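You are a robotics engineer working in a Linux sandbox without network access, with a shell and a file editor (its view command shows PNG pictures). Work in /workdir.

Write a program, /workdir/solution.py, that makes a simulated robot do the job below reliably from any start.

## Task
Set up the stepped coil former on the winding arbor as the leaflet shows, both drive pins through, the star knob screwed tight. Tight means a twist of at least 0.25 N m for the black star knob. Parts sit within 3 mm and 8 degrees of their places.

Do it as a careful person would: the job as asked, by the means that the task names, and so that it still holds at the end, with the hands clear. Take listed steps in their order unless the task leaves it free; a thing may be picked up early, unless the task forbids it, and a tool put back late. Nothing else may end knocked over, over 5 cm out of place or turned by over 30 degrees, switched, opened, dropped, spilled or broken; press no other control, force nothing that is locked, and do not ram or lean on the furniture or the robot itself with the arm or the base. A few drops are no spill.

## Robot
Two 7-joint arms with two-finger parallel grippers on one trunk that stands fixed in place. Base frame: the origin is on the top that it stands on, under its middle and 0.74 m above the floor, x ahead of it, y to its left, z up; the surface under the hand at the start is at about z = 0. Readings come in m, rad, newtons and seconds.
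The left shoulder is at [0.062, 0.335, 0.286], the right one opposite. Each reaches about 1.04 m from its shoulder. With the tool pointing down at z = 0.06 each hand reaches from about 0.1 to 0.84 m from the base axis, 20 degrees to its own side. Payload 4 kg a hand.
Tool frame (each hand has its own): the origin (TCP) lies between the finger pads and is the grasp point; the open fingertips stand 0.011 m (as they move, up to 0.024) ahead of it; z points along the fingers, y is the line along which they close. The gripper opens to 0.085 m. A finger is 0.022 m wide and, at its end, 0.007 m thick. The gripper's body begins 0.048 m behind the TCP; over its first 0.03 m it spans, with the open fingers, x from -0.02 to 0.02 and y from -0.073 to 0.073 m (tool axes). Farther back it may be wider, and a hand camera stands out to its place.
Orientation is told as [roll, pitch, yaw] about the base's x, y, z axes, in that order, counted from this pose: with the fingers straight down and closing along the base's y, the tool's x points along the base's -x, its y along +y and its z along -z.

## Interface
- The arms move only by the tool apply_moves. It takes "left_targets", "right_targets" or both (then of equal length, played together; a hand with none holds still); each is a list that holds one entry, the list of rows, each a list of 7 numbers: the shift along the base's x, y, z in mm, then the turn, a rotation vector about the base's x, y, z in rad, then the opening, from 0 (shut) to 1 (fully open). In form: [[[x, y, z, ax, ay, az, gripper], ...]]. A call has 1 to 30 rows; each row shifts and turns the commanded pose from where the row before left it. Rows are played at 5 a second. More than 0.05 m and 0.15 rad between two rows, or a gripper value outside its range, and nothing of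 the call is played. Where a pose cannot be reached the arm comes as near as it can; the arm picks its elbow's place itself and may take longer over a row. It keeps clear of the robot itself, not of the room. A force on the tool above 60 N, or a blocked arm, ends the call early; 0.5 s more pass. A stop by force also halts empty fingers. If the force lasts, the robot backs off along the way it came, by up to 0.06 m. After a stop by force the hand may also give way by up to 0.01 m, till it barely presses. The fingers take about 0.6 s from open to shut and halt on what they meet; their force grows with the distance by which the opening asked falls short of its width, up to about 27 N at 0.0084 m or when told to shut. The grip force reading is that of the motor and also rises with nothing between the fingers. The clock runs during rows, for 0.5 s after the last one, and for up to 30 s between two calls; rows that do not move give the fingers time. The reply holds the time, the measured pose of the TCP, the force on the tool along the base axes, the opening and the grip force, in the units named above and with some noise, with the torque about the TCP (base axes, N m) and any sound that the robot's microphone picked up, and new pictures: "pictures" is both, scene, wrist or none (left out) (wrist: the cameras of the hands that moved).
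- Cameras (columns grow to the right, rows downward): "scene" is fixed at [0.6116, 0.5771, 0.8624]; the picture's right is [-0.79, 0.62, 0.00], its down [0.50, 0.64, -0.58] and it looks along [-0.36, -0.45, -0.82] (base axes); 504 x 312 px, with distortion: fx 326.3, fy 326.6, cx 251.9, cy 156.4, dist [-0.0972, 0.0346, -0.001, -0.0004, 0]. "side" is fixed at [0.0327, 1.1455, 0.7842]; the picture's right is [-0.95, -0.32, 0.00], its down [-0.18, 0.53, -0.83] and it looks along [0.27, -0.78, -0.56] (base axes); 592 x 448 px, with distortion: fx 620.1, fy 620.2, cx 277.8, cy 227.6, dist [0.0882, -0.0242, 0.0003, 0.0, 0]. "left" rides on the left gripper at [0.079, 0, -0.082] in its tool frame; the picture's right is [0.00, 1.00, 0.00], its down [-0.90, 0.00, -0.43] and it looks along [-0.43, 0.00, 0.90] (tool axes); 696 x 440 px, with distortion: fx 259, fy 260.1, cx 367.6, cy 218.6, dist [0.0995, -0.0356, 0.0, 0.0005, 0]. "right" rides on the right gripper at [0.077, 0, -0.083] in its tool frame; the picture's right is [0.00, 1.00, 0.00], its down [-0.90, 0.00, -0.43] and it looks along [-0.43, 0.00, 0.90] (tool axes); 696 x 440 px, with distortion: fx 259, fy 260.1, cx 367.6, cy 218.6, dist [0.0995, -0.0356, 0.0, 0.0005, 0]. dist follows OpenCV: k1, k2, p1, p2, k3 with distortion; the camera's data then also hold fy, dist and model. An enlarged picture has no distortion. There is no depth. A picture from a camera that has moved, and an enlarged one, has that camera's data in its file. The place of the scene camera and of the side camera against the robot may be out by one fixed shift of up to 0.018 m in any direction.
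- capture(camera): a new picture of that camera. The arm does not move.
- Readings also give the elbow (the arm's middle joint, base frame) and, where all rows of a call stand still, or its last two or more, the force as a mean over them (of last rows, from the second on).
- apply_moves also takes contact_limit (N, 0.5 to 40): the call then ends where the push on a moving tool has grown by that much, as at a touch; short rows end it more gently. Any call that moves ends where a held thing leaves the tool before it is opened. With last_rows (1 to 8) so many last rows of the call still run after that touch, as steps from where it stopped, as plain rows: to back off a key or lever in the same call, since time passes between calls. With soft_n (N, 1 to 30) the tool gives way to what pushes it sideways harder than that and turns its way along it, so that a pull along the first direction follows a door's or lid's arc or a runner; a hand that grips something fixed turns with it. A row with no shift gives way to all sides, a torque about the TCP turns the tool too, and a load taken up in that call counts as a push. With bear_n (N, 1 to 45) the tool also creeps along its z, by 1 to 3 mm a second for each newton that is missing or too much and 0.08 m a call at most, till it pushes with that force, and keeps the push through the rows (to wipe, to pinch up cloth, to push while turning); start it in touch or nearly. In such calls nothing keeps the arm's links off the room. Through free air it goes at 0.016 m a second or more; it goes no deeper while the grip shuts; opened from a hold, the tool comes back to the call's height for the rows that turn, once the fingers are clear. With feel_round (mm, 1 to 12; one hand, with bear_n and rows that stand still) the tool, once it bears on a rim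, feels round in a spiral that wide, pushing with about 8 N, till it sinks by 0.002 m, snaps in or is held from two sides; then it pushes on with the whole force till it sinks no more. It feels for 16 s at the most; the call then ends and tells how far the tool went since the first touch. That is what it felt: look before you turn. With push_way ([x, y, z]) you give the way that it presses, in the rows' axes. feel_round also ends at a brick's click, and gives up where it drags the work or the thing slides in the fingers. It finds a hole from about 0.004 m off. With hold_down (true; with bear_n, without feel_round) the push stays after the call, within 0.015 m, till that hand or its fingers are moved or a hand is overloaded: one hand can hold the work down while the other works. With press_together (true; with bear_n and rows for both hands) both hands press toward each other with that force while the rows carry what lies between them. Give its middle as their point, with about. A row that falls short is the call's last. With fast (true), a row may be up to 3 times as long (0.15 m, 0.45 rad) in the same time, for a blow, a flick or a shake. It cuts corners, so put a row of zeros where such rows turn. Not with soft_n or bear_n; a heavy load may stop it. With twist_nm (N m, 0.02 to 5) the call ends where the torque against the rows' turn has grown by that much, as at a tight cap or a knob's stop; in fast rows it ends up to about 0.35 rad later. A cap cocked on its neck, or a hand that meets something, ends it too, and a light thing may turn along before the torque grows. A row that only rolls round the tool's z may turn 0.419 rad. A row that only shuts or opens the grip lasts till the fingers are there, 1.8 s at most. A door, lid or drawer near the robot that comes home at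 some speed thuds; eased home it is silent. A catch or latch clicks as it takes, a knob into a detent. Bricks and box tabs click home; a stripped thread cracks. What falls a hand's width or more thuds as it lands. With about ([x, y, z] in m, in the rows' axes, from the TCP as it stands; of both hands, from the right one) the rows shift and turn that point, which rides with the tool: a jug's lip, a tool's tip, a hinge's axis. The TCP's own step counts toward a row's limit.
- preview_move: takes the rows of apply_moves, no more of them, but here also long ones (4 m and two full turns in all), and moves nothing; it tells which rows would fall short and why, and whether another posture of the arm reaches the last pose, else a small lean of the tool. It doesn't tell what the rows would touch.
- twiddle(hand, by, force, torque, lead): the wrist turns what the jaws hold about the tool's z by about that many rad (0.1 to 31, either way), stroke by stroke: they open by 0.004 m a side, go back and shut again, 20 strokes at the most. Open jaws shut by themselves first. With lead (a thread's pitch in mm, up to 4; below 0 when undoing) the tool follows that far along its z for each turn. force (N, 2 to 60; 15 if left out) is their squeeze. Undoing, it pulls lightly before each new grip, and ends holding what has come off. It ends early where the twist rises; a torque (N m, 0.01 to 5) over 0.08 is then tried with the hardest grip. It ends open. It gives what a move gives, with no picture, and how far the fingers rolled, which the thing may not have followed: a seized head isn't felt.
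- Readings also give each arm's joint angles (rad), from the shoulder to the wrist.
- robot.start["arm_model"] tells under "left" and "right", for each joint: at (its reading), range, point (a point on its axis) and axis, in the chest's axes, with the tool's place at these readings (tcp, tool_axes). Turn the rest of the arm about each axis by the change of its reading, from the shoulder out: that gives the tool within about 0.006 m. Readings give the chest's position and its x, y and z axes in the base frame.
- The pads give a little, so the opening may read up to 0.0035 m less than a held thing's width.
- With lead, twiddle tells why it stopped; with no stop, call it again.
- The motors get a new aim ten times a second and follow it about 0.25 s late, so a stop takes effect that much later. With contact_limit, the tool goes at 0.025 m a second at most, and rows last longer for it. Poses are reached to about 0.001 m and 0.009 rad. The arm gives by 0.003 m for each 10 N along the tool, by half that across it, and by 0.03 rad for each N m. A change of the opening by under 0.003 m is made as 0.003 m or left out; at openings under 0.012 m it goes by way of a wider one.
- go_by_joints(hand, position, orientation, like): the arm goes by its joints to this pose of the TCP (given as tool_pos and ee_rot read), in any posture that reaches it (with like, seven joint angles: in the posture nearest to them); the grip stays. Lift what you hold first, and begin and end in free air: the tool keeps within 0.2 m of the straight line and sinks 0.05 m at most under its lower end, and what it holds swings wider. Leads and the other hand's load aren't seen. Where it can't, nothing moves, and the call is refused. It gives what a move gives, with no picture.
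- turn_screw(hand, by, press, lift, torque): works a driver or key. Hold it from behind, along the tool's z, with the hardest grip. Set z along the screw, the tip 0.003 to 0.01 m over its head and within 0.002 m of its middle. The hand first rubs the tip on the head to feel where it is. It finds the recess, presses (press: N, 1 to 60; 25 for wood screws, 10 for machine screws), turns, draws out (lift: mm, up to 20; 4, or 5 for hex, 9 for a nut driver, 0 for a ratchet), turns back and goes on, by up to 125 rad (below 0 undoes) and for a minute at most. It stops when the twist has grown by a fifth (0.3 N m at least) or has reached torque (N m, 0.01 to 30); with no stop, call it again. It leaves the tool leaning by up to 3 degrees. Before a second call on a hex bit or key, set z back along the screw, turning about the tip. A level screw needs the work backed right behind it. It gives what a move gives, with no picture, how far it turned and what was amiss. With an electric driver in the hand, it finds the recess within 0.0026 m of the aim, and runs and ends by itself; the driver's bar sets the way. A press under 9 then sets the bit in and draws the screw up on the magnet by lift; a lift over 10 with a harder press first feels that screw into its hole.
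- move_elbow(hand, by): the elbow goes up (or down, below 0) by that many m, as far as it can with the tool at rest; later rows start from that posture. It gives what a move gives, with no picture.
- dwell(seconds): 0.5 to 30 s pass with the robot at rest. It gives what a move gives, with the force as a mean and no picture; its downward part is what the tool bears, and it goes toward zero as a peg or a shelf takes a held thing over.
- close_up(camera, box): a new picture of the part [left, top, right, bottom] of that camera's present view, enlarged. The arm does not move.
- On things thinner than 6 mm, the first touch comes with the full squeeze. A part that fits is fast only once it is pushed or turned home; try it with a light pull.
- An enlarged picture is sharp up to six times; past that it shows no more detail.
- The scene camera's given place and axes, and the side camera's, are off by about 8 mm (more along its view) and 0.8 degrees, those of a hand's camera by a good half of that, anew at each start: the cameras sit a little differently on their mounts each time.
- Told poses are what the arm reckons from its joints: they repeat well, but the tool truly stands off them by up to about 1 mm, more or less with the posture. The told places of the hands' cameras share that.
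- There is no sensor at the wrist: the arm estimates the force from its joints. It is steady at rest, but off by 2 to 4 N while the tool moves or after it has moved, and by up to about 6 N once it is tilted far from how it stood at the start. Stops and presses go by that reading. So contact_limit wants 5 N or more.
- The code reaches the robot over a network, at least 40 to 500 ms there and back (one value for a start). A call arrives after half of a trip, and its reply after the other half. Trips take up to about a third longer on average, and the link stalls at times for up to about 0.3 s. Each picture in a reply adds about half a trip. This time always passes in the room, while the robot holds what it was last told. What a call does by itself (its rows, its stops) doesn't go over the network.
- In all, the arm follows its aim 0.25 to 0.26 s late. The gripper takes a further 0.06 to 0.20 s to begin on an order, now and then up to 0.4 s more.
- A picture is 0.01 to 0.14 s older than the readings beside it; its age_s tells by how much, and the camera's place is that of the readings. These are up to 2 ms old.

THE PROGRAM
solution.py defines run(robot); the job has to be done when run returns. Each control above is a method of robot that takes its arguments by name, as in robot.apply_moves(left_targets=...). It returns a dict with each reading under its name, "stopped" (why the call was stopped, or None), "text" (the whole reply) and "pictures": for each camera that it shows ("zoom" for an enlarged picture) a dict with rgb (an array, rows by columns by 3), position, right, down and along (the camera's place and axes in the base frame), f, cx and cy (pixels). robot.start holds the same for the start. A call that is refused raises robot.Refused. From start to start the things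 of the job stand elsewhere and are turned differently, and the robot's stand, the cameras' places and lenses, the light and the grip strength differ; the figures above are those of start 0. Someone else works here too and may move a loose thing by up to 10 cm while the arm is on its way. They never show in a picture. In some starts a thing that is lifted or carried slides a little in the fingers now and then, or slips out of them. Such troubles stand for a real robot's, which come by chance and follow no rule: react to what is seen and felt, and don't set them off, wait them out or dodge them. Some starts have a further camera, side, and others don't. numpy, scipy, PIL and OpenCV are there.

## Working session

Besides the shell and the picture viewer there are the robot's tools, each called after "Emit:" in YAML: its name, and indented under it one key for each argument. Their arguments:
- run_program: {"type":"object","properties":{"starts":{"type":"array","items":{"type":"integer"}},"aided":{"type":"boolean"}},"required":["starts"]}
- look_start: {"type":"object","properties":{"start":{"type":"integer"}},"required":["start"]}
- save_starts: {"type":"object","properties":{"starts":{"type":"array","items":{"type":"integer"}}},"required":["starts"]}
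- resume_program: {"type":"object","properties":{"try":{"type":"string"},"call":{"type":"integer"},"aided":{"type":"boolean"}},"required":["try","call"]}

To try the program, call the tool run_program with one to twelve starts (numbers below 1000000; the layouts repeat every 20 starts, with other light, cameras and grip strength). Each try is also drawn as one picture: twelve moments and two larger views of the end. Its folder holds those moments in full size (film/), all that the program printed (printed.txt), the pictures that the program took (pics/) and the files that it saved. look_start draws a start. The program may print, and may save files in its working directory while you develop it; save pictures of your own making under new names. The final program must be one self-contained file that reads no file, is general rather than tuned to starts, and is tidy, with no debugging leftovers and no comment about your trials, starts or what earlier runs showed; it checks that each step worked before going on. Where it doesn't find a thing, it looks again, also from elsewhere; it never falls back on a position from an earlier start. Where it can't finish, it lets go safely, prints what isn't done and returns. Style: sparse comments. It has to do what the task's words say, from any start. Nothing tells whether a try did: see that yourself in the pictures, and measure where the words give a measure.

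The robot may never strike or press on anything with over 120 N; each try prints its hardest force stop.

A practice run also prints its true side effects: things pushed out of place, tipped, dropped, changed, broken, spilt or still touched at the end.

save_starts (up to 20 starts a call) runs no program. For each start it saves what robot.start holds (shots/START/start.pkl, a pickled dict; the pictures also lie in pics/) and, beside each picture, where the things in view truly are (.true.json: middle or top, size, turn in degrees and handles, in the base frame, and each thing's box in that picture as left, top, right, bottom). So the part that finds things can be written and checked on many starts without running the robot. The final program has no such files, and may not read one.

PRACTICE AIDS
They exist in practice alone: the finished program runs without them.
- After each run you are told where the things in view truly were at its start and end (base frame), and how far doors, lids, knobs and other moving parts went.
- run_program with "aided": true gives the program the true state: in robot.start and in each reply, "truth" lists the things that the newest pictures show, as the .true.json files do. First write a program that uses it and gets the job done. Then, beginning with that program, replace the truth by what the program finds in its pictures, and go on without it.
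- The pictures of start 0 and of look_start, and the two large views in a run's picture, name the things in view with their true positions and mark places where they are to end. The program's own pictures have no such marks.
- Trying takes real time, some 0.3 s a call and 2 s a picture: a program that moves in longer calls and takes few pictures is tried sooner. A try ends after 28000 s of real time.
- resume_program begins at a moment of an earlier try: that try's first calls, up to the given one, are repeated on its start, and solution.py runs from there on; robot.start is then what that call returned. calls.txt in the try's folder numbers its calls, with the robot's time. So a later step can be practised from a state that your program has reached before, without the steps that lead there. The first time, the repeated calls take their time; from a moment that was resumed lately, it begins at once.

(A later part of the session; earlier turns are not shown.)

```bash
cd /workdir && ls && wc -l src/*.py dbg.py && cat src/a_geom.py src/b_vis.py
```

```text
build.sh
dbg.py
dm.py
dv.py
exp1.py
exp2.py
exp3.py
exp4.py
exp5.py
explib.py
fix.pkl
g1.py
g2.py
g3.py
g4.py
geo.py
kin.py
lib.py
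m.py
mont.py
pics
res.py
runs
shots
solution.py
src
start0
t1.py
t10.py
t11.py
t12.py
t2.py
t3.py
t4.py
t5.py
t6.py
t7.py
t8.py
t9.py
tbl.py
tbl.txt
tbl2.py
v
x1.pkl
x2.pkl
x3.pkl
  279 src/a_geom.py
  200 src/b_vis.py
  126 src/c_arm.py
  148 src/d_bench.py
  140 src/e_plan.py
  127 src/f_work.py
  261 src/g_job.py
   95 dbg.py
 1376 total
"""Builds the stepped coil former on the winding arbor, working from the two hand cameras."""
import itertools
from functools import lru_cache

import cv2
import numpy as np
from scipy import fft, ndimage
from scipy.spatial.transform import Rotation

PI = np.pi
MM = 0.001


# ---------------------------------------------------------------- frames and solids

def frame(position=(0, 0, 0), axes=np.eye(3)):
    T = np.eye(4)
    T[:3, :3] = axes
    T[:3, 3] = position
    return T


def shift(x=0.0, y=0.0, z=0.0):
    return frame((x, y, z))


def turn(axis, angle):
    c, s = np.cos(angle), np.sin(angle)
    i, j = {'x': (1, 2), 'y': (2, 0), 'z': (0, 1)}[axis]
    T = np.eye(4)
    T[i, i], T[i, j], T[j, i], T[j, j] = c, -s, s, c
    return T


def flat(x, y, z=0.0, yaw=0.0):
    return shift(x, y, z) @ turn('z', yaw)


def at_height(T, z):
    return shift(z=z - T[2, 3]) @ T


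def nudge(six):
    return frame(six[:3], Rotation.from_rotvec(six[3:6]).as_matrix())


def inv(T):
    return frame(-T[:3, :3].T @ T[:3, 3], T[:3, :3].T)


def apply(T, points):
    return np.asarray(points, float) @ T[:3, :3].T + T[:3, 3]


def rotvec(T):
    return Rotation.from_matrix(T[:3, :3]).as_rotvec()


def yaw_of(T):
    return np.arctan2(T[1, 0], T[0, 0])


def lean_of(T):
    return np.arccos(np.clip(T[2, 2], -1, 1))


def apart(A, B):
    return np.linalg.norm(A[:2, 3] - B[:2, 3])


def angle_between(A, B):
    return np.arccos(np.clip((np.sum(A[:3, :3] * B[:3, :3]) - 1) / 2, -1, 1))


def wrap(angle, period=2 * PI):
    return (angle + period / 2) % period - period / 2


DOWN = turn('y', PI)


class Solid:
    """A prism with rounded upright corners; its pose is the middle of its foot."""

    def __init__(self, pose, length, width, height, corner=0.0):
        self.pose, self.size, self.corner = pose, (length, width, height), corner
        self.half = np.array(self.size) / 2
        self.local = inv(pose @ shift(z=height / 2))

    def moved(self, T):
        return Solid(T @ self.pose, *self.size, self.corner)

    def _distance(self, p):
        q = np.abs(p) - self.half
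        side = q[..., :2] + self.corner
        side = np.linalg.norm(np.maximum(side, 0), axis=-1) + np.minimum(side.max(-1), 0) - self.corner
        q = np.stack([side, q[..., 2]], -1)
        return np.linalg.norm(np.maximum(q, 0), axis=-1) + np.minimum(q.max(-1), 0)

    def distance(self, points):
        return self._distance(apply(self.local, points))

    def hides(self, points, eye, margin):
        p = apply(self.local, points)
        ray = apply(self.local, eye) - p + 1e-12
        a, b = (-self.half - margin - p) / ray, (self.half + margin - p) / ray
        near, far = np.maximum(np.minimum(a, b).max(1), 0), np.minimum(np.maximum(a, b).min(1), 1)
        hit = far > near
        t = near[hit, None] + (far - near)[hit, None] * np.linspace(0.05, 0.95, 7)
        hit[hit] = (self._distance(p[hit, None] + t[..., None] * ray[hit, None]) < margin).any(1)
        return hit

    def skin(self, step):
        counts = [max(2, int(np.ceil(s / step)) + 1) for s in self.size]
        grid = np.stack(np.meshgrid(*[np.linspace(-1, 1, n) for n in counts]), -1).reshape(-1, 3)
        p = grid[np.abs(grid).max(1) > 0.999] * self.half
        core = np.clip(p[:, :2], self.corner - self.half[:2], self.half[:2] - self.corner)
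        out = p[:, :2] - core
        p[:, :2] = core + out * np.minimum(1, self.corner / (np.linalg.norm(out, axis=1, keepdims=True) + 1e-9))
        return apply(inv(self.local), p)


def rod(x, y, low, high, radius):
    return Solid(shift(x, y, low), 2 * radius, 2 * radius, high - low, radius)


def bar(a, b, width, thickness):
    """A solid from point a to point b, with its width along x as far as that can be."""
    a, b = np.array(a, float), np.array(b, float)
    length = np.linalg.norm(b - a)
    z = (b - a) / length
    y = np.cross(z, (1, 1e-6, 0))
    y /= np.linalg.norm(y)
    return Solid(frame(a, np.column_stack([np.cross(y, z), y, z])), width, thickness, length)


def clearance(points, solids, enough=0.06):
    middle = points.mean(0)
    spread = np.linalg.norm(points - middle, axis=1).max()
    return min([enough] + [s.distance(points).min() for s in solids if s.distance(middle) < spread + enough])


# ---------------------------------------------------------------- the things of the job
# An edge is an array of rows: a point, then the edge's direction there.

def loop(xy, z):
    along = np.roll(xy, -1, 0) - np.roll(xy, 1, 0)
    along /= np.linalg.norm(along, axis=1, keepdims=True)
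    return np.column_stack([xy, np.full(len(xy), z), along, np.zeros(len(xy))])


def ring(radius, z, count, x=0.0):
    a = np.arange(count) * 2 * PI / count
    return loop(np.column_stack([x + radius * np.cos(a), radius * np.sin(a)]), z)


def segment(a, b, count):
    a, b = np.array(a, float), np.array(b, float)
    points = a + np.outer((np.arange(count) + 0.5) / count, b - a)
    return np.column_stack([points, np.tile((b - a) / np.linalg.norm(b - a), (count, 1))])


def moved_edges(T, edges):
    return np.column_stack([apply(T, edges[:, :3]), edges[:, 3:] @ T[:3, :3].T])


def square(side, z, count):
    one = segment((side / 2, -0.36 * side, z), (side / 2, 0.36 * side, z), count)
    return np.vstack([moved_edges(turn('z', k * PI / 2), one) for k in range(4)])


def rounded(length, width, corner, z):
    x, y = length / 2 - corner, width / 2 - corner
    a = (np.arange(9) + 0.5) * PI / 18
    quarter = [np.column_stack([x + corner * np.cos(a), y + corner * np.sin(a), np.full(9, z),
                                -np.sin(a), np.cos(a), np.zeros(9)]),
               segment((x, width / 2, z), (4 * MM, width / 2, z), 7)]
    if y > 2 * MM:
        quarter.append(segment((length / 2, 0, z), (length / 2, y, z), 3))
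    return np.vstack([np.vstack(quarter) * (i, j, 1, i, j, 1) for i in (1, -1) for j in (1, -1)])


FLANGE, SHANK_TOP, TIP, STACK_TOP, PIN_OFFSET = 0.022, 0.080, 0.115, 0.084, 0.021


class Kind:
    """A sort of thing: the rims seen from above, its solids, and the turn after which it looks the same."""

    def __init__(self, name, family, size, period, outline, holes, solids, more=np.zeros((0, 6))):
        self.name, self.family, self.period, self.solids = name, family, period, solids
        self.length, self.width, self.height = size
        self.outline, self.holes = outline, holes
        self.edges = np.vstack([outline, holes, more])

    def at(self, pose):
        return [s.moved(pose) for s in self.solids]

    def edges_from(self, eye):
        return self.edges


class Pin(Kind):
    def edges_from(self, eye):
        """The outline of head and shaft, from an eye in the pin's frame."""
        top, neck = ring(0.007, 0.0832, 48), ring(0.007, 0.0705, 48)
        taper, point = ring(0.003, 0.005, 32), ring(0.0012, 0, 32)
        parts = [top[top[:, 0] < -0.001], neck[neck[:, 0] > 0.001],
                 taper[np.abs(taper[:, 0] - 0.0015) < 0.001], point[point[:, 0] > 0.0008]]
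        for side in (1, -1):
            parts += [segment((0, side * 0.007, 0.071), (0, side * 0.007, 0.083), 6),
                      segment((0, side * 0.003, 0.006), (0, side * 0.003, 0.062), 14)]
        return moved_edges(turn('z', np.arctan2(eye[1], eye[0])), np.vstack(parts))


def slab(name, length, width, height, corner):
    holes = np.vstack([square(0.0125, height, 6), ring(0.00355, height, 16, PIN_OFFSET),
                       ring(0.00355, height, 16, -PIN_OFFSET)])
    return Kind(name, name.split()[-1], (length, width, height), PI, rounded(length, width, corner, height),
                holes, [Solid(np.eye(4), length, width, height, corner)])


def star(z):
    a = np.arange(72) * PI / 36
    radius = 0.020 + 0.0029 * np.cos(6 * a)
    return loop(np.column_stack([radius * np.cos(a), radius * np.sin(a)]), z)


LARGE_PLATE = slab('large cheek plate', 0.116, 0.056, 0.005, 0.020)
MEDIUM_PLATE = slab('medium cheek plate', 0.100, 0.050, 0.005, 0.017)
SMALL_PLATE = slab('small cheek plate', 0.084, 0.044, 0.005, 0.014)
LARGE_BLOCK = slab('large former block', 0.100, 0.042, 0.014, 0.0205)
MEDIUM_BLOCK = slab('medium former block', 0.084, 0.036, 0.014, 0.0175)
SMALL_BLOCK = slab('small former block', 0.068, 0.030, 0.014, 0.0145)
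COLLAR = Kind('brass collar', 'collar', (0.024, 0.024, 0.016), 0, ring(0.012, 0.016, 48), ring(0.0062, 0.016, 24),
              [rod(0, 0, 0, 0.016, 0.012)])
KNOB = Kind('star knob', 'knob', (0.046, 0.044, 0.024), PI / 3, star(0.024), ring(0.0053, 0.024, 24),
            [rod(0, 0, 0, 0.024, 0.011), rod(0, 0, 0.011, 0.024, 0.022)])
PIN = Pin('drive pin', 'pin', (0.014, 0.014, 0.084), 0, ring(0.007, 0.084, 32), np.zeros((0, 6)),
          [rod(0, 0, 0, 0.005, 0.0012), rod(0, 0, 0.005, 0.070, 0.003), rod(0, 0, 0.070, 0.084, 0.007)])
ARBOR = Kind('winding arbor', 'arbor', (0.124, 0.124, FLANGE), PI,
             np.vstack([ring(0.062, 0.010, 90), ring(0.044, FLANGE, 60)]),
             np.vstack([ring(0.00355, FLANGE, 16, PIN_OFFSET), ring(0.00355, FLANGE, 16, -PIN_OFFSET)]),
             [rod(0, 0, 0, 0.010, 0.062), rod(0, 0, 0, FLANGE, 0.044),
              Solid(np.eye(4), 0.012, 0.012, SHANK_TOP), rod(0, 0, 0, TIP, 0.005)],
             np.vstack([segment((x, y, 0.030), (x, y, SHANK_TOP), 8) for x in (-0.006, 0.006) for y in (-0.006, 0.006)]))
STACK = [LARGE_PLATE, LARGE_BLOCK, LARGE_PLATE, MEDIUM_BLOCK, MEDIUM_PLATE, SMALL_BLOCK, SMALL_PLATE]


# ---------------------------------------------------------------- the gripper

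def tip_reach(opening):
    """How far the fingertips stand ahead of the TCP."""
    return np.sqrt(0.0575 ** 2 - (opening / 2 - 0.0057) ** 2) - 0.0328


def gripper_solids(opening):
    tip, half = tip_reach(opening), opening / 2
    solids = [Solid(shift(z=-0.100), 0.040, 0.075, 0.052), rod(0, 0, -0.165, -0.092, 0.039),
              Solid(shift(-0.048, 0, -0.130), 0.024, 0.050, 0.048)]
    for s in (1, -1):
        knuckle = (0, s * (half + 0.0255), tip - 0.051)
        solids += [Solid(shift(0, s * (half + 0.004), tip - 0.0375), 0.022, 0.008, 0.0375),
                   bar((0, s * (half + 0.006), tip - 0.008), (0, s * (half + 0.011), tip - 0.042), 0.015, 0.007),
                   bar((0, s * (half + 0.006), tip - 0.040), knuckle, 0.027, 0.012),
                   bar(knuckle, (0, s * (0.056 + 0.07 * opening), -0.064 - 0.28 * opening), 0.027, 0.012),
                   bar((0, s * (half + 0.0075), tip - 0.042), (0, s * 0.0132, -0.0775), 0.039, 0.012)]
    return solids


@lru_cache(None)
def _gripper_points(millimetres):
    upper = [Solid(shift(0.087, 0, -0.115), 0.036, 0.028, 0.040), Solid(shift(0.055, 0, -0.125), 0.040, 0.014, 0.028),
             Solid(shift(0.058, 0, -0.190), 0.046, 0.094, 0.055), rod(0, 0, -0.350, -0.165, 0.046)]
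    return np.vstack([s.skin(0.008) for s in gripper_solids(millimetres * MM)] + [s.skin(0.02) for s in upper])


def gripper_points(opening):
    return _gripper_points(int(round(opening / MM)))


# ---------------------------------------------------------------- seeing

def camera_pose(picture):
    axes = np.column_stack([picture['right'], picture['down'], picture['along']])
    return frame(picture['position'], Rotation.from_matrix(axes).as_matrix())


def pixels(lens, q):
    depth = np.maximum(q[..., 2], 1e-3)
    x, y = q[..., 0] / depth, q[..., 1] / depth
    if 'dist' in lens:
        k1, k2, p1, p2, k3 = lens['dist']
        r2 = np.minimum(x * x + y * y, 2.6)
        k = 1 + r2 * (k1 + r2 * (k2 + r2 * k3))
        x, y = x * k + 2 * p1 * x * y + p2 * (r2 + 2 * x * x), y * k + p1 * (r2 + 2 * y * y) + 2 * p2 * x * y
    return np.stack([lens['cx'] + lens['f'] * x, lens['cy'] + lens.get('fy', lens['f']) * y], -1)


def sample(image, uv, how=cv2.INTER_LINEAR):
    grid = uv.astype(np.float32)
    grid = grid[None] if grid.ndim == 2 else grid
    out = cv2.remap(image, grid[..., 0], grid[..., 1], how, borderMode=cv2.BORDER_REPLICATE)
    return out[0] if uv.ndim == 2 else out


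def lattice(plane, half, step):
    xs, ys = (np.arange(-int(h / step), int(h / step) + 1) * step for h in half)
    return apply(plane, np.stack(np.meshgrid(xs, ys, [0]), -1)[:, :, 0]), xs, ys


def directions(image, spread, noise):
    """Edge directions as complex numbers (doubled angles) of strength 0 to 1."""
    gx, gy = (cv2.Sobel(image, -1, 1 - k, k) / 8 for k in (0, 1))
    strongest = ndimage.maximum_filter((gx * gx + gy * gy).sum(2), spread)
    return (((gx + 1j * gy) ** 2).sum(2) / (strongest + noise ** 2)).astype(np.complex64)


class View:
    """One picture of a hand camera, with the gripper masked out."""

    def __init__(self, picture, fix, tool, opening, grey=None):
        self.lens, self.told, self.tool = picture, camera_pose(picture), tool
        self.camera = self.told @ fix
        self.rgb = picture['rgb'].astype(np.float32)
        self.smooth = cv2.GaussianBlur(self.rgb, (0, 0), 1.0)
        self.free = np.ones(self.rgb.shape[:2], np.uint8)
        for solid in gripper_solids(opening):
            q = apply(inv(self.camera) @ tool, solid.skin(0.02))
            q = q[q[:, 2] > 0.02]
            if len(q) > 2:
                cv2.fillConvexPoly(self.free, cv2.convexHull(pixels(picture, q).astype(np.int32)), 0)
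        self.free = cv2.erode(self.free, np.ones((9, 9), np.uint8), borderValue=0, borderType=cv2.BORDER_CONSTANT)
        self.grey = grey

    def project(self, points, camera=None):
        return pixels(self.lens, apply(inv(self.camera if camera is None else camera), points))

    def shows(self, points, solids=(), margin=-0.3 * MM):
        seen = sample(self.free, self.project(points), cv2.INTER_NEAREST) > 0
        for solid in solids:
            seen &= ~solid.hides(points, self.camera[:3, 3], margin)
        return seen

    def edges(self, kind, pose):
        return kind.edges_from(apply(inv(pose), self.camera[:3, 3]))

    def colours(self, points):
        """Rows of: log brightness, red over green, green over blue; all against the bench top."""
        c = np.log(sample(self.smooth, self.project(points)) + 4) - self.grey
        return np.stack([c.mean(-1), c[..., 0] - c[..., 1], c[..., 1] - c[..., 2]], -1)

    def bench_grey(self):
        points = np.stack(np.meshgrid(np.arange(0.12, 0.45, 0.01), np.arange(-0.5, 0.5, 0.01), [0]), -1).reshape(-1, 3)
        c = np.log(sample(self.smooth, self.project(points[self.shows(points)])) + 4)
        warmth = c[:, 0] - c[:, 2]
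        return np.median(c[warmth <= np.percentile(warmth, 50)], 0)

    def blobs(self, plane, half, colour):
        """The middles and areas of the patches of a colour, laid out on a plane."""
        points = lattice(plane, half, MM)[0]
        mask = colour(*np.moveaxis(self.colours(points), -1, 0)) & self.shows(points)
        _, _, stats, middles = cv2.connectedComponentsWithStats(mask.astype(np.uint8))
        return [(points[int(round(v)), int(round(u))], area * MM * MM) for (u, v), area in zip(middles[1:], stats[1:, 4])]

    def edge_field(self, plane, half, step):
        """The picture's edge directions, laid out on a plane."""
        points, xs, ys = lattice(plane, half, step)
        uv = self.project(points)
        scale = self.lens['f'] * step / np.linalg.norm(plane[:3, 3] - self.camera[:3, 3])
        source = cv2.GaussianBlur(self.rgb, (0, 0), max(0.5, 0.5 * scale))
        field = directions(cv2.GaussianBlur(np.log(sample(source, uv) + 20), (0, 0), 0.7), 3, 0.03)
        return field * sample(self.free, uv, cv2.INTER_NEAREST), xs, ys

    def search(self, kind, plane, half, step, yaws=None, count=1, floor=0.2):
        """Matches a kind's rims over a patch of the plane of its top; gives (score, pose), best first."""
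        reach = kind.length / 2 + 4 * step
        field, xs, ys = self.edge_field(plane, (half[0] + reach, half[1] + reach), step)
        shape = [fft.next_fast_len(n) for n in field.shape]
        spectrum = fft.fft2(field, shape)
        if yaws is None:
            yaws = np.arange(0, kind.period, 4 * step / kind.length) if kind.period else [0.0]
        eye = apply(inv(plane), self.camera[:3, 3])
        rims = np.vstack([kind.outline, kind.holes])
        weights = np.r_[np.ones(len(kind.outline)), np.full(len(kind.holes), 0.6)]
        best, best_yaw = np.full(field.shape, -1.0), np.zeros(field.shape)
        for yaw in yaws:
            e = moved_edges(flat(0, 0, -kind.height, yaw), rims)
            xy = (eye[:2] + (e[:, :2] - eye[:2]) * eye[2] / (eye[2] - e[:, 2:3])) / step
            mark = np.zeros(shape, np.complex64)
            np.add.at(mark, (np.round(xy[:, 1]).astype(int), np.round(xy[:, 0]).astype(int)),
                      -weights * (e[:, 3] + 1j * e[:, 4]) ** 2 / weights.sum())
            score = fft.ifft2(spectrum * fft.fft2(mark).conj()).real[:len(ys), :len(xs)]
            best_yaw[score > best] = yaw
            best = np.maximum(best, score)
        inside = (np.abs(ys) <= half[1])[:, None] & (np.abs(xs) <= half[0])
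        peaks = inside & (best > floor) & (best == ndimage.maximum_filter(best, int(kind.width / 2 / step)))
        found = sorted(zip(best[peaks], *np.nonzero(peaks)), reverse=True)[:count]
        return [(s, plane @ flat(xs[j], ys[i], -kind.height, best_yaw[i, j])) for s, i, j in found]

    def best_of(self, edges, poses, step=0.7 * MM):
        """The one of many poses whose edges lie best on the picture's."""
        distance = np.linalg.norm(apply(poses[0], edges[:, :3].mean(0)) - self.camera[:3, 3])
        sigma = max(0.8, self.lens['f'] * step / distance)
        field = directions(cv2.GaussianBlur(np.log(self.rgb + 20), (0, 0), sigma), int(2 * sigma) | 1, 0.02 / sigma)
        field = np.dstack([field.real, field.imag]) * self.free[..., None]
        points, along = (np.einsum('nij,mj->nmi', poses[:, :3, :3], e) for e in (edges[:, :3], edges[:, 3:]))
        points += poses[:, None, :3, 3]
        uv = self.project(points)
        along = (self.project(points + 1e-4 * along) - uv) @ (1, 1j)
        match = -(sample(field, uv) @ (1, 1j)) * along.conj() / (along + 1e-12)
        return poses[match.real.mean(1).argmax()]

    def trace(self, edges, reach, solids=()):
        """Finds each visible edge point in the picture, at most reach pixels across from where it should be."""
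        index = np.nonzero(self.shows(edges[:, :3], solids))[0] if len(edges) else np.zeros(0, int)
        if not len(index):
            return index, np.zeros((0, 2)), np.zeros((0, 2)), 0
        uv = self.project(edges[index, :3])
        along = self.project(edges[index, :3] + 1e-4 * edges[index, 3:]) - uv
        along /= np.linalg.norm(along, axis=1, keepdims=True) + 1e-12
        across = along[:, ::-1] * (1, -1)
        steps = np.arange(-reach - 1, reach + 1.01, 0.5)
        line = uv[:, None] + steps[:, None] * across[:, None]
        profile = sum(sample(self.smooth, line + k * along[:, None], cv2.INTER_CUBIC) for k in (-1.5, 0, 1.5)) / 3
        slope = np.linalg.norm(profile[:, 2:] - profile[:, :-2], axis=2)
        a, b, c, steps = slope[:, :-2], slope[:, 1:-1], slope[:, 2:], steps[2:-2]
        merit = np.where((b >= a) & (b >= c), np.sqrt(b), 0) * np.exp(-0.7 * (steps / reach) ** 2)
        pick = np.arange(len(index)), merit.argmax(1)
        a, b, c = a[pick], b[pick], c[pick]
        offset = steps[pick[1]] + 0.25 * np.clip((a - c) / (a - 2 * b + c - 1e-6), -1, 1)
        good = (merit[pick] > 0) & (b > 1.2 + 0.012 * profile.mean((1, 2)))
        return index[good], (uv + offset[:, None] * across)[good], across[good], len(index)

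    def fit(self, kind, pose, slack, others=(), reach=1.6 * MM):
        """Refines a pose so that the kind's edges lie on the picture's. slack: how far each of its six
        coordinates is expected to be out. Gives the pose and the share of the edges that was met."""
        edges, slack = self.edges(kind, pose), np.array(slack, float)
        scale = self.lens['f'] / np.linalg.norm(apply(pose, edges[:, :3].mean(0)) - self.camera[:3, 3])
        x = np.zeros(6)
        for width in np.maximum(np.geomspace(reach * scale, 2, 4), 2):
            now = pose @ nudge(x * slack)
            index, uv, across, seen = self.trace(moved_edges(now, edges), width, kind.at(now) + list(others))
            if len(index) < 10:
                return pose, 0.0
            x, miss = adjust(lambda v: ((self.project(apply(pose @ nudge(v * slack), edges[index, :3])) - uv)
                                        * across).sum(1), x, 0.25 * width)
        near = max(0.7, 0.25 * MM * scale)
        return pose @ nudge(x * slack), np.sum(np.abs(miss) < near) / max(seen, 0.3 * len(edges))


def adjust(misses, x, width, trust=1.0):
    """Least squares that gives up on misses far over width, and holds x near zero."""
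    for _ in range(4):
        miss = misses(x)
        J = np.column_stack([(misses(x + 1e-3 * e) - miss) / 1e-3 for e in np.eye(len(x))])
        weight = trust / (1 + (miss / width) ** 2)
        x = x - np.linalg.solve(J.T @ (J * weight[:, None]) + np.eye(len(x)), J.T @ (miss * weight) + x)
    return x, misses(x)


def solve_mount(views, poses):
    """The camera's true seat on the hand, and the arbor's pose, from several views of the arbor."""
    start = flat(*np.mean([p[:2, 3] for p in poses], 0), 0, yaw_of(poses[0]))
    slack = np.array([4 * MM] * 3 + [0.008] * 3 + [0.02, 0.02, 0, 0, 0, 0.1])
    x = np.zeros(12)

    def misses(x):
        points = apply(start @ nudge((x * slack)[6:]), ARBOR.edges[:, :3])
        return np.concatenate([((v.project(points[i], v.told @ nudge(x * slack)) - uv) * across).sum(1)
                               for v, (i, uv, across, _) in zip(views, traces)])

    for width in (20, 2, 0.6, 0.6):
        traces = [v.trace(moved_edges(p, ARBOR.edges), 2.5, ARBOR.at(p)) for v, p in zip(views, poses)]
        x, miss = adjust(misses, x, width, 0.3)
        if width < 1:
            poses = [start @ nudge((x * slack)[6:])] * len(views)
            for v in views:
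                v.camera = v.told @ nudge(x * slack)
    return nudge(x * slack), poses[0], np.sum(np.abs(miss) < 1) / max(1, sum(t[3] for t in traces))
```

```bash
cd /workdir && cat src/c_arm.py src/d_bench.py
```

```text
# ---------------------------------------------------------------- the arms

OPEN = 0.085
SHOULDER, UPPER_ARM, FOREARM, HAND = np.array([0.06, -0.33, 0.2857]), 0.421, 0.3146, 0.31


class Trouble(Exception):
    """A step did not work and may be tried again."""


class Arm:
    def __init__(self, robot, name):
        self.robot, self.name, self.side = robot, name, 1 if name == 'right' else -1
        self.model, self.chest = robot.start['arm_model'][name], np.array(robot.start['chest position'])
        self.read(robot.start)
        self.opening = min(self.width, OPEN)
        self.lens = robot.start['pictures'][name]
        self.mount = inv(self.pose) @ camera_pose(self.lens)
        self.fix, self.grey, self.hold = np.eye(4), None, None

    def read(self, reply):
        axes = Rotation.from_euler('xyz', reply[self.name + '_ee_rot']).as_matrix()
        self.pose = frame(reply[self.name + '_tool_pos'], axes) @ DOWN
        self.width, self.force, self.joints = (
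            np.array(reply[f'{self.name}_{key}']) for key in ('grip_width', 'force', 'joint angles'))
        self.stopped, self.text = reply['stopped'], reply['text']

    def posture(self, pose):
        """Joint angles for a pose with the elbow straight above the line to the wrist; None out of reach."""
        wrist = pose[:3, 3] - HAND * pose[:3, 2] - SHOULDER * (1, self.side, 1)
        a, b, d = UPPER_ARM, FOREARM, np.linalg.norm(wrist)
        if not 0.248 < d < 0.715:
            return None
        elbow = PI - np.arccos((a * a + b * b - d * d) / (2 * a * b))
        shoulder = np.arccos(wrist[2] / d) - np.arccos((a * a + d * d - b * b) / (2 * a * d))
        heading = np.arctan2(wrist[1], wrist[0])
        M = inv(turn('z', heading) @ turn('y', shoulder + elbow)) @ pose
        roll, bend, spin = np.arctan2(M[1, 2], M[0, 2]), lean_of(M), np.arctan2(M[2, 1], M[2, 0])
        if abs(roll) > 2:
            roll, bend, spin = wrap(roll + PI), -bend, wrap(spin + PI)
        s = self.side
        return np.array([s * heading, shoulder, 0, elbow, -s * roll, bend, s * spin])

    def forward(self, joints):
        """The tool's pose, and points along the arm, at these joint angles."""
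        T, points = shift(*self.chest), []
        for angle, at, point, axis in zip(joints, *(np.array(self.model[k]) for k in ('at', 'point', 'axis'))):
            points.append(apply(T, point))
            T = T @ shift(*point) @ nudge(np.r_[0, 0, 0, axis * (angle - at)]) @ shift(*-point)
        return T @ frame(self.model['tcp'], np.transpose(self.model['tool_axes'])), np.array(points[2:])

    def rows(self, start, target, step):
        move, spin = target[:3, 3] - start[:3, 3], rotvec(target @ inv(start))
        count = int(max(1, np.ceil(np.linalg.norm(move) / step), np.ceil(np.linalg.norm(spin) / 0.12)))
        return [[*(move / count / MM).tolist(), *(spin / count).tolist(), self.opening / OPEN]] * count

    def play(self, rows, **options):
        for first in range(0, len(rows), 30):
            self.read(self.robot.apply_moves(**{self.name + '_targets': [rows[first:first + 30]]},
                                             pictures='none', **options))
            if self.stopped:
                break
        self.check_hold()

    def check_hold(self):
        if self.hold and self.stopped:
            self.width = self.robot.dwell(seconds=0.8)[self.name + '_grip_width']
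        if self.hold and abs(self.width - self.hold.width) > 0.005:
            name, self.hold = self.hold.kind.name, None
            raise Trouble(f'the {name} slipped out of the fingers')

    def still(self, count):
        return [[0.0] * 6 + [self.opening / OPEN]] * count

    def move(self, target, step=0.025, **options):
        self.play(self.rows(self.pose, target, step) + self.still(1), **options)
        if self.stopped:
            raise Trouble(f'the {self.name} arm was stopped: {self.stopped}')

    def creep(self, *legs, limit=8):
        """Goes through (pose, metres a row) legs, and stops at a touch."""
        starts = [self.pose] + [pose for pose, _ in legs]
        rows = [row for start, (pose, step) in zip(starts, legs) for row in self.rows(start, pose, step)]
        self.play(rows + self.still(1), contact_limit=limit)

    def settle(self, target, tolerance=0.35 * MM):
        for _ in range(3):
            off = inv(target) @ self.pose
            if np.linalg.norm(off[:3, 3]) < tolerance and np.linalg.norm(rotvec(off)) < 0.006:
                return
            self.move(target)

    def grip(self, opening):
        self.opening, self.hold = float(np.clip(opening, 0, OPEN)), None
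        self.play(self.still(2))

    def reaches(self, target):
        rows = self.rows(self.pose, target, 0.04)[:30]
        return 'fall short' not in self.robot.preview_move(**{self.name + '_targets': [rows]})['text']

    def swing(self, target):
        angles = Rotation.from_matrix((target @ DOWN)[:3, :3]).as_euler('xyz')
        joints = self.posture(target)
        try:
            self.read(self.robot.go_by_joints(hand=self.name, position=target[:3, 3].tolist(), orientation=angles.tolist(),
                                              like=(self.joints if joints is None else joints).tolist()))
        except self.robot.Refused as refusal:
            raise Trouble(f'the {self.name} arm cannot get there: {refusal}')
        self.check_hold()
        if self.stopped:
            raise Trouble(f'the {self.name} arm was stopped: {self.stopped}')

    def look(self, point=None, radius=0.0):
        """A picture of all that the camera sees, or an enlarged one round a point."""
        if point is None:
            picture = self.robot.capture(camera=self.name)['pictures'][self.name]
        else:
            q = apply(inv(self.pose @ self.mount @ self.fix), point)
            size = np.array(self.lens['rgb'].shape[1::-1])
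            half = np.clip(self.lens['f'] * radius / max(q[2], 0.03), 40, 350)
            middle = np.clip(pixels(self.lens, q), 20, size - 20)
            box = np.r_[np.maximum(middle - half, 0), np.minimum(middle + half, size)]
            picture = self.robot.close_up(camera=self.name, box=[int(b) for b in box])['pictures']['zoom']
        return View(picture, self.fix, camera_pose(picture) @ inv(self.mount), float(self.width), self.grey)


# ---------------------------------------------------------------- what lies where

COLOUR = {
    'plate': lambda light, red, yellow: red > 0.15 and -0.02 < red - yellow < 0.45,
    'block': lambda light, red, yellow: light > 0.05 and 0.1 < yellow < 0.45 and -0.25 < red - yellow < 0.02,
    'collar': lambda light, red, yellow: yellow > 0.3 and yellow - red > 0.2,
    'knob': lambda light, red, yellow: light < -0.1 and abs(red) < 0.15 and abs(yellow) < 0.12,
    'pin': lambda light, red, yellow: red - yellow > 0.38,
    'arbor': lambda light, red, yellow: abs(red) < 0.2 and abs(yellow) < 0.2,
}
LOOSE = list(dict.fromkeys(STACK)) + [PIN, COLLAR, KNOB]
RIBS, PIN_FOOT, HEAD = 0.016, 0.004, 0.077
LEVELS = {'plate': (RIBS, 0.0), 'pin': (PIN_FOOT,)}
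LEAFLET_SLOPE = np.radians(63)
ROBOT = [rod(0.06, -0.33, 0, 0.33, 0.05), rod(0.06, 0.33, 0, 0.33, 0.05), rod(0, 0, 0, 0.05, 0.048),
         rod(0, 0, 0, 0.09, 0.038), Solid(shift(-0.02, 0, 0.08), 0.19, 0.06, 0.03),
         bar((0.015, 0, 0.1), (-0.12, 0, 0.7), 0.05, 0.05)]


class Thing:
    def __init__(self, kind, pose, score=1.0):
        self.kind, self.pose, self.score = kind, pose, score

    def shown_in(self, view, solids=()):
        """Whether the view has a clear sight of the place, and the thing's colour is there."""
        face = apply(self.pose, self.kind.outline[:, :3] * (0.72, 0.72, 1))
        return COLOUR[self.kind.family](*np.median(view.colours(face), 0)) and view.shows(face, solids).mean() > 0.7

    def overlaps(self, other):
        return apart(self.pose, other.pose) < 0.35 * (self.kind.width + other.kind.width)


def measure(view, kind, pose, solids, reach=1.6 * MM):
    """Refines the pose of a thing on the bench; a plate or block may also lie askew."""
    spin = 0.08 if kind.period else 0
    if kind in STACK:
        pose, share = view.fit(kind, pose, (3 * MM, 3 * MM, 4 * MM, 0.05, 0.05, spin), solids, reach)
        level = min(LEVELS.get(kind.family, (0.0,)), key=lambda z: abs(z - pose[2, 3]))
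        ray = pose[:3, 3] - view.camera[:3, 3]
        if abs(level - pose[2, 3]) > 0.002 + 0.012 * np.linalg.norm(ray) or lean_of(pose) > 0.07:
            return pose, 0.9 * share
        pose = flat(*(pose[:3, 3] + ray * (level - pose[2, 3]) / ray[2]), yaw_of(pose))
    return view.fit(kind, pose, (3 * MM, 3 * MM, 0, 0, 0, spin), solids, reach)


def find(view, kind, centre, half, solids=(), levels=None, step=2 * MM):
    """All things of a kind that a view shows on a patch of the bench."""
    found = []
    for level in levels or LEVELS.get(kind.family, (0.0,)):
        if kind is PIN:
            heads = view.blobs(flat(*centre[:2], level + HEAD), half, COLOUR['pin'])
            guesses = [(0.6, flat(*middle[:2], level)) for middle, area in heads if 8e-5 < area < 5e-4]
        else:
            guesses = view.search(kind, flat(*centre[:2], level + kind.height), half, step, count=80)
        for score, pose in guesses:
            if Thing(kind, pose).shown_in(view, solids):
                pose, share = measure(view, kind, pose, solids, 1.5 * step)
                if share > 0.5 and score * share > 0.22:
                    unlikely = kind.family == 'plate' and pose[2, 3] < RIBS / 2
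                    found.append(Thing(kind, pose, score * share * (0.75 if unlikely else 1)))
    return found


def distinct(things):
    kept = []
    for thing in sorted(things, key=lambda t: -t.score):
        if not any(thing.overlaps(other) for other in kept):
            kept.append(thing)
    return kept


def find_leaflet(views):
    """The leaflet's lower front edge: the pose at which it is white inside its borders and not outside."""
    def border(inset):
        up = np.r_[np.full(20, inset), np.tile(np.linspace(0.02, 0.2, 8), 2)]
        across = np.r_[np.linspace(-0.19, 0.19, 20), np.repeat([inset - 0.21, 0.21 - inset], 8)]
        slope = np.where(up > 0, LEAFLET_SLOPE, 0)
        return np.column_stack([up * np.cos(slope), across, up * np.sin(slope)])

    def white(view, points):
        c = view.colours(points)
        return np.clip(c[..., 0] / 0.4, 0, 1) * (np.abs(c[..., 1:]).max(-1) < 0.18)

    best = 0, 0.55, 0.0, 0.0
    for reach, step, inset in ((np.array([0.2, 0.36, 0.6]), (0.01, 0.02, 0.05), 0.014),
                               (np.array([0.015, 0.03, 0.06]), (0.003, 0.005, 0.012), 0.005)):
        xs, ys, yaws = (np.arange(-r, r, s) + b for r, s, b in zip(reach, step, best[1:]))
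        places = np.stack(np.meshgrid(xs, ys, [0]), -1).reshape(-1, 1, 3)
        scored = []
        for yaw in yaws:
            inner, outer = (places + apply(turn('z', yaw), border(i)) for i in (inset, -inset))
            gain = sum((white(v, inner) - white(v, outer)) * v.shows(inner) * v.shows(outer) for v in views).sum(1)
            scored.append((gain.max(), *places[gain.argmax(), 0, :2], yaw))
        best = max(scored)
    return flat(best[1], best[2], 0, best[3]) if best[0] > 8 else None


class Bench:
    """What the robot knows of the bench: the fixed solids, the loose things and what is on the arbor."""

    def __init__(self, arbor, leaflet):
        x, y = arbor[:2, 3]
        self.arbor, self.things, self.mounted, self.holder, self.board = arbor, [], [], [], []
        self.leaflet = Solid(leaflet @ turn('y', PI / 2 - LEAFLET_SLOPE) @ shift(0.065), 0.14, 0.44, 0.297)
        self.walls = [Solid(shift(x, y - 0.8, -0.1), 3, 0.4, 1.5), Solid(shift(x + 0.6, y, -0.1), 0.4, 3, 1.5)]
        self.reels = [Solid(shift(x + 0.34, y + 0.48 * side), 0.1, 0.19, 0.082) for side in (1, -1)]

    def tall(self):
        return [self.leaflet] + self.walls + ROBOT

    def on_arbor(self):
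        return [s for kind, seat in [(ARBOR, np.eye(4))] + self.mounted for s in kind.at(self.arbor @ seat)]

    def screens(self):
        return self.tall() + self.reels + self.holder + self.on_arbor()

    def solids(self, but=None):
        loose = [s for thing in self.things if thing is not but for s in thing.kind.at(thing.pose)]
        return self.screens() + self.board + loose

    def left_over(self, kind):
        return STACK.count(kind) + {PIN: 2, COLLAR: 1, KNOB: 1}.get(kind, 0) - sum(k is kind for k, _ in self.mounted)

    def notice(self, views, centre, half):
        """Brings the list of loose things up to date from what these views show of a patch."""
        screens, seen = self.screens(), []
        for view, kind in itertools.product(views, filter(self.left_over, LOOSE)):
            for thing in find(view, kind, centre, half, screens):
                thing.score /= np.sqrt(np.linalg.norm(thing.pose[:3, 3] - view.camera[:3, 3]))
                seen.append(thing)
        seen = distinct(seen)
        for thing in self.things:
            inside = np.all(np.abs(thing.pose[:2, 3] - centre[:2]) < np.array(half) - 0.005)
            rim = apply(thing.pose, thing.kind.outline[:, :3])
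            if not (inside and any(v.shows(rim, screens).all() and not thing.shown_in(v) for v in views)):
                seen.append(Thing(thing.kind, thing.pose, 0.01))
        seen = distinct(seen)
        self.things = [t for kind in LOOSE for t in [t for t in seen if t.kind is kind][:self.left_over(kind)]]
        pins = [t.pose[:3, 3] for t in self.things if t.kind is PIN]
        if len(pins) == 2 and not self.holder and abs(np.linalg.norm(pins[0] - pins[1]) - 0.044) < 0.01:
            pose = flat(*np.mean(pins, 0)[:2], 0, np.arctan2(*(pins[0] - pins[1])[1::-1]))
            self.holder = [Solid(pose, 0.092, 0.032, 0.04), Solid(pose, 0.128, 0.026, 0.006)]
        for thing in self.things:
            if thing.kind.family == 'plate' and thing.pose[2, 3] > RIBS / 2:
                if clearance(thing.pose[None, :3, 3] * (1, 1, 0), self.board) > 0:
                    self.board.append(Solid(flat(*thing.pose[:2, 3], 0, yaw_of(thing.pose)), 0.146, 0.092, 0.008))
```

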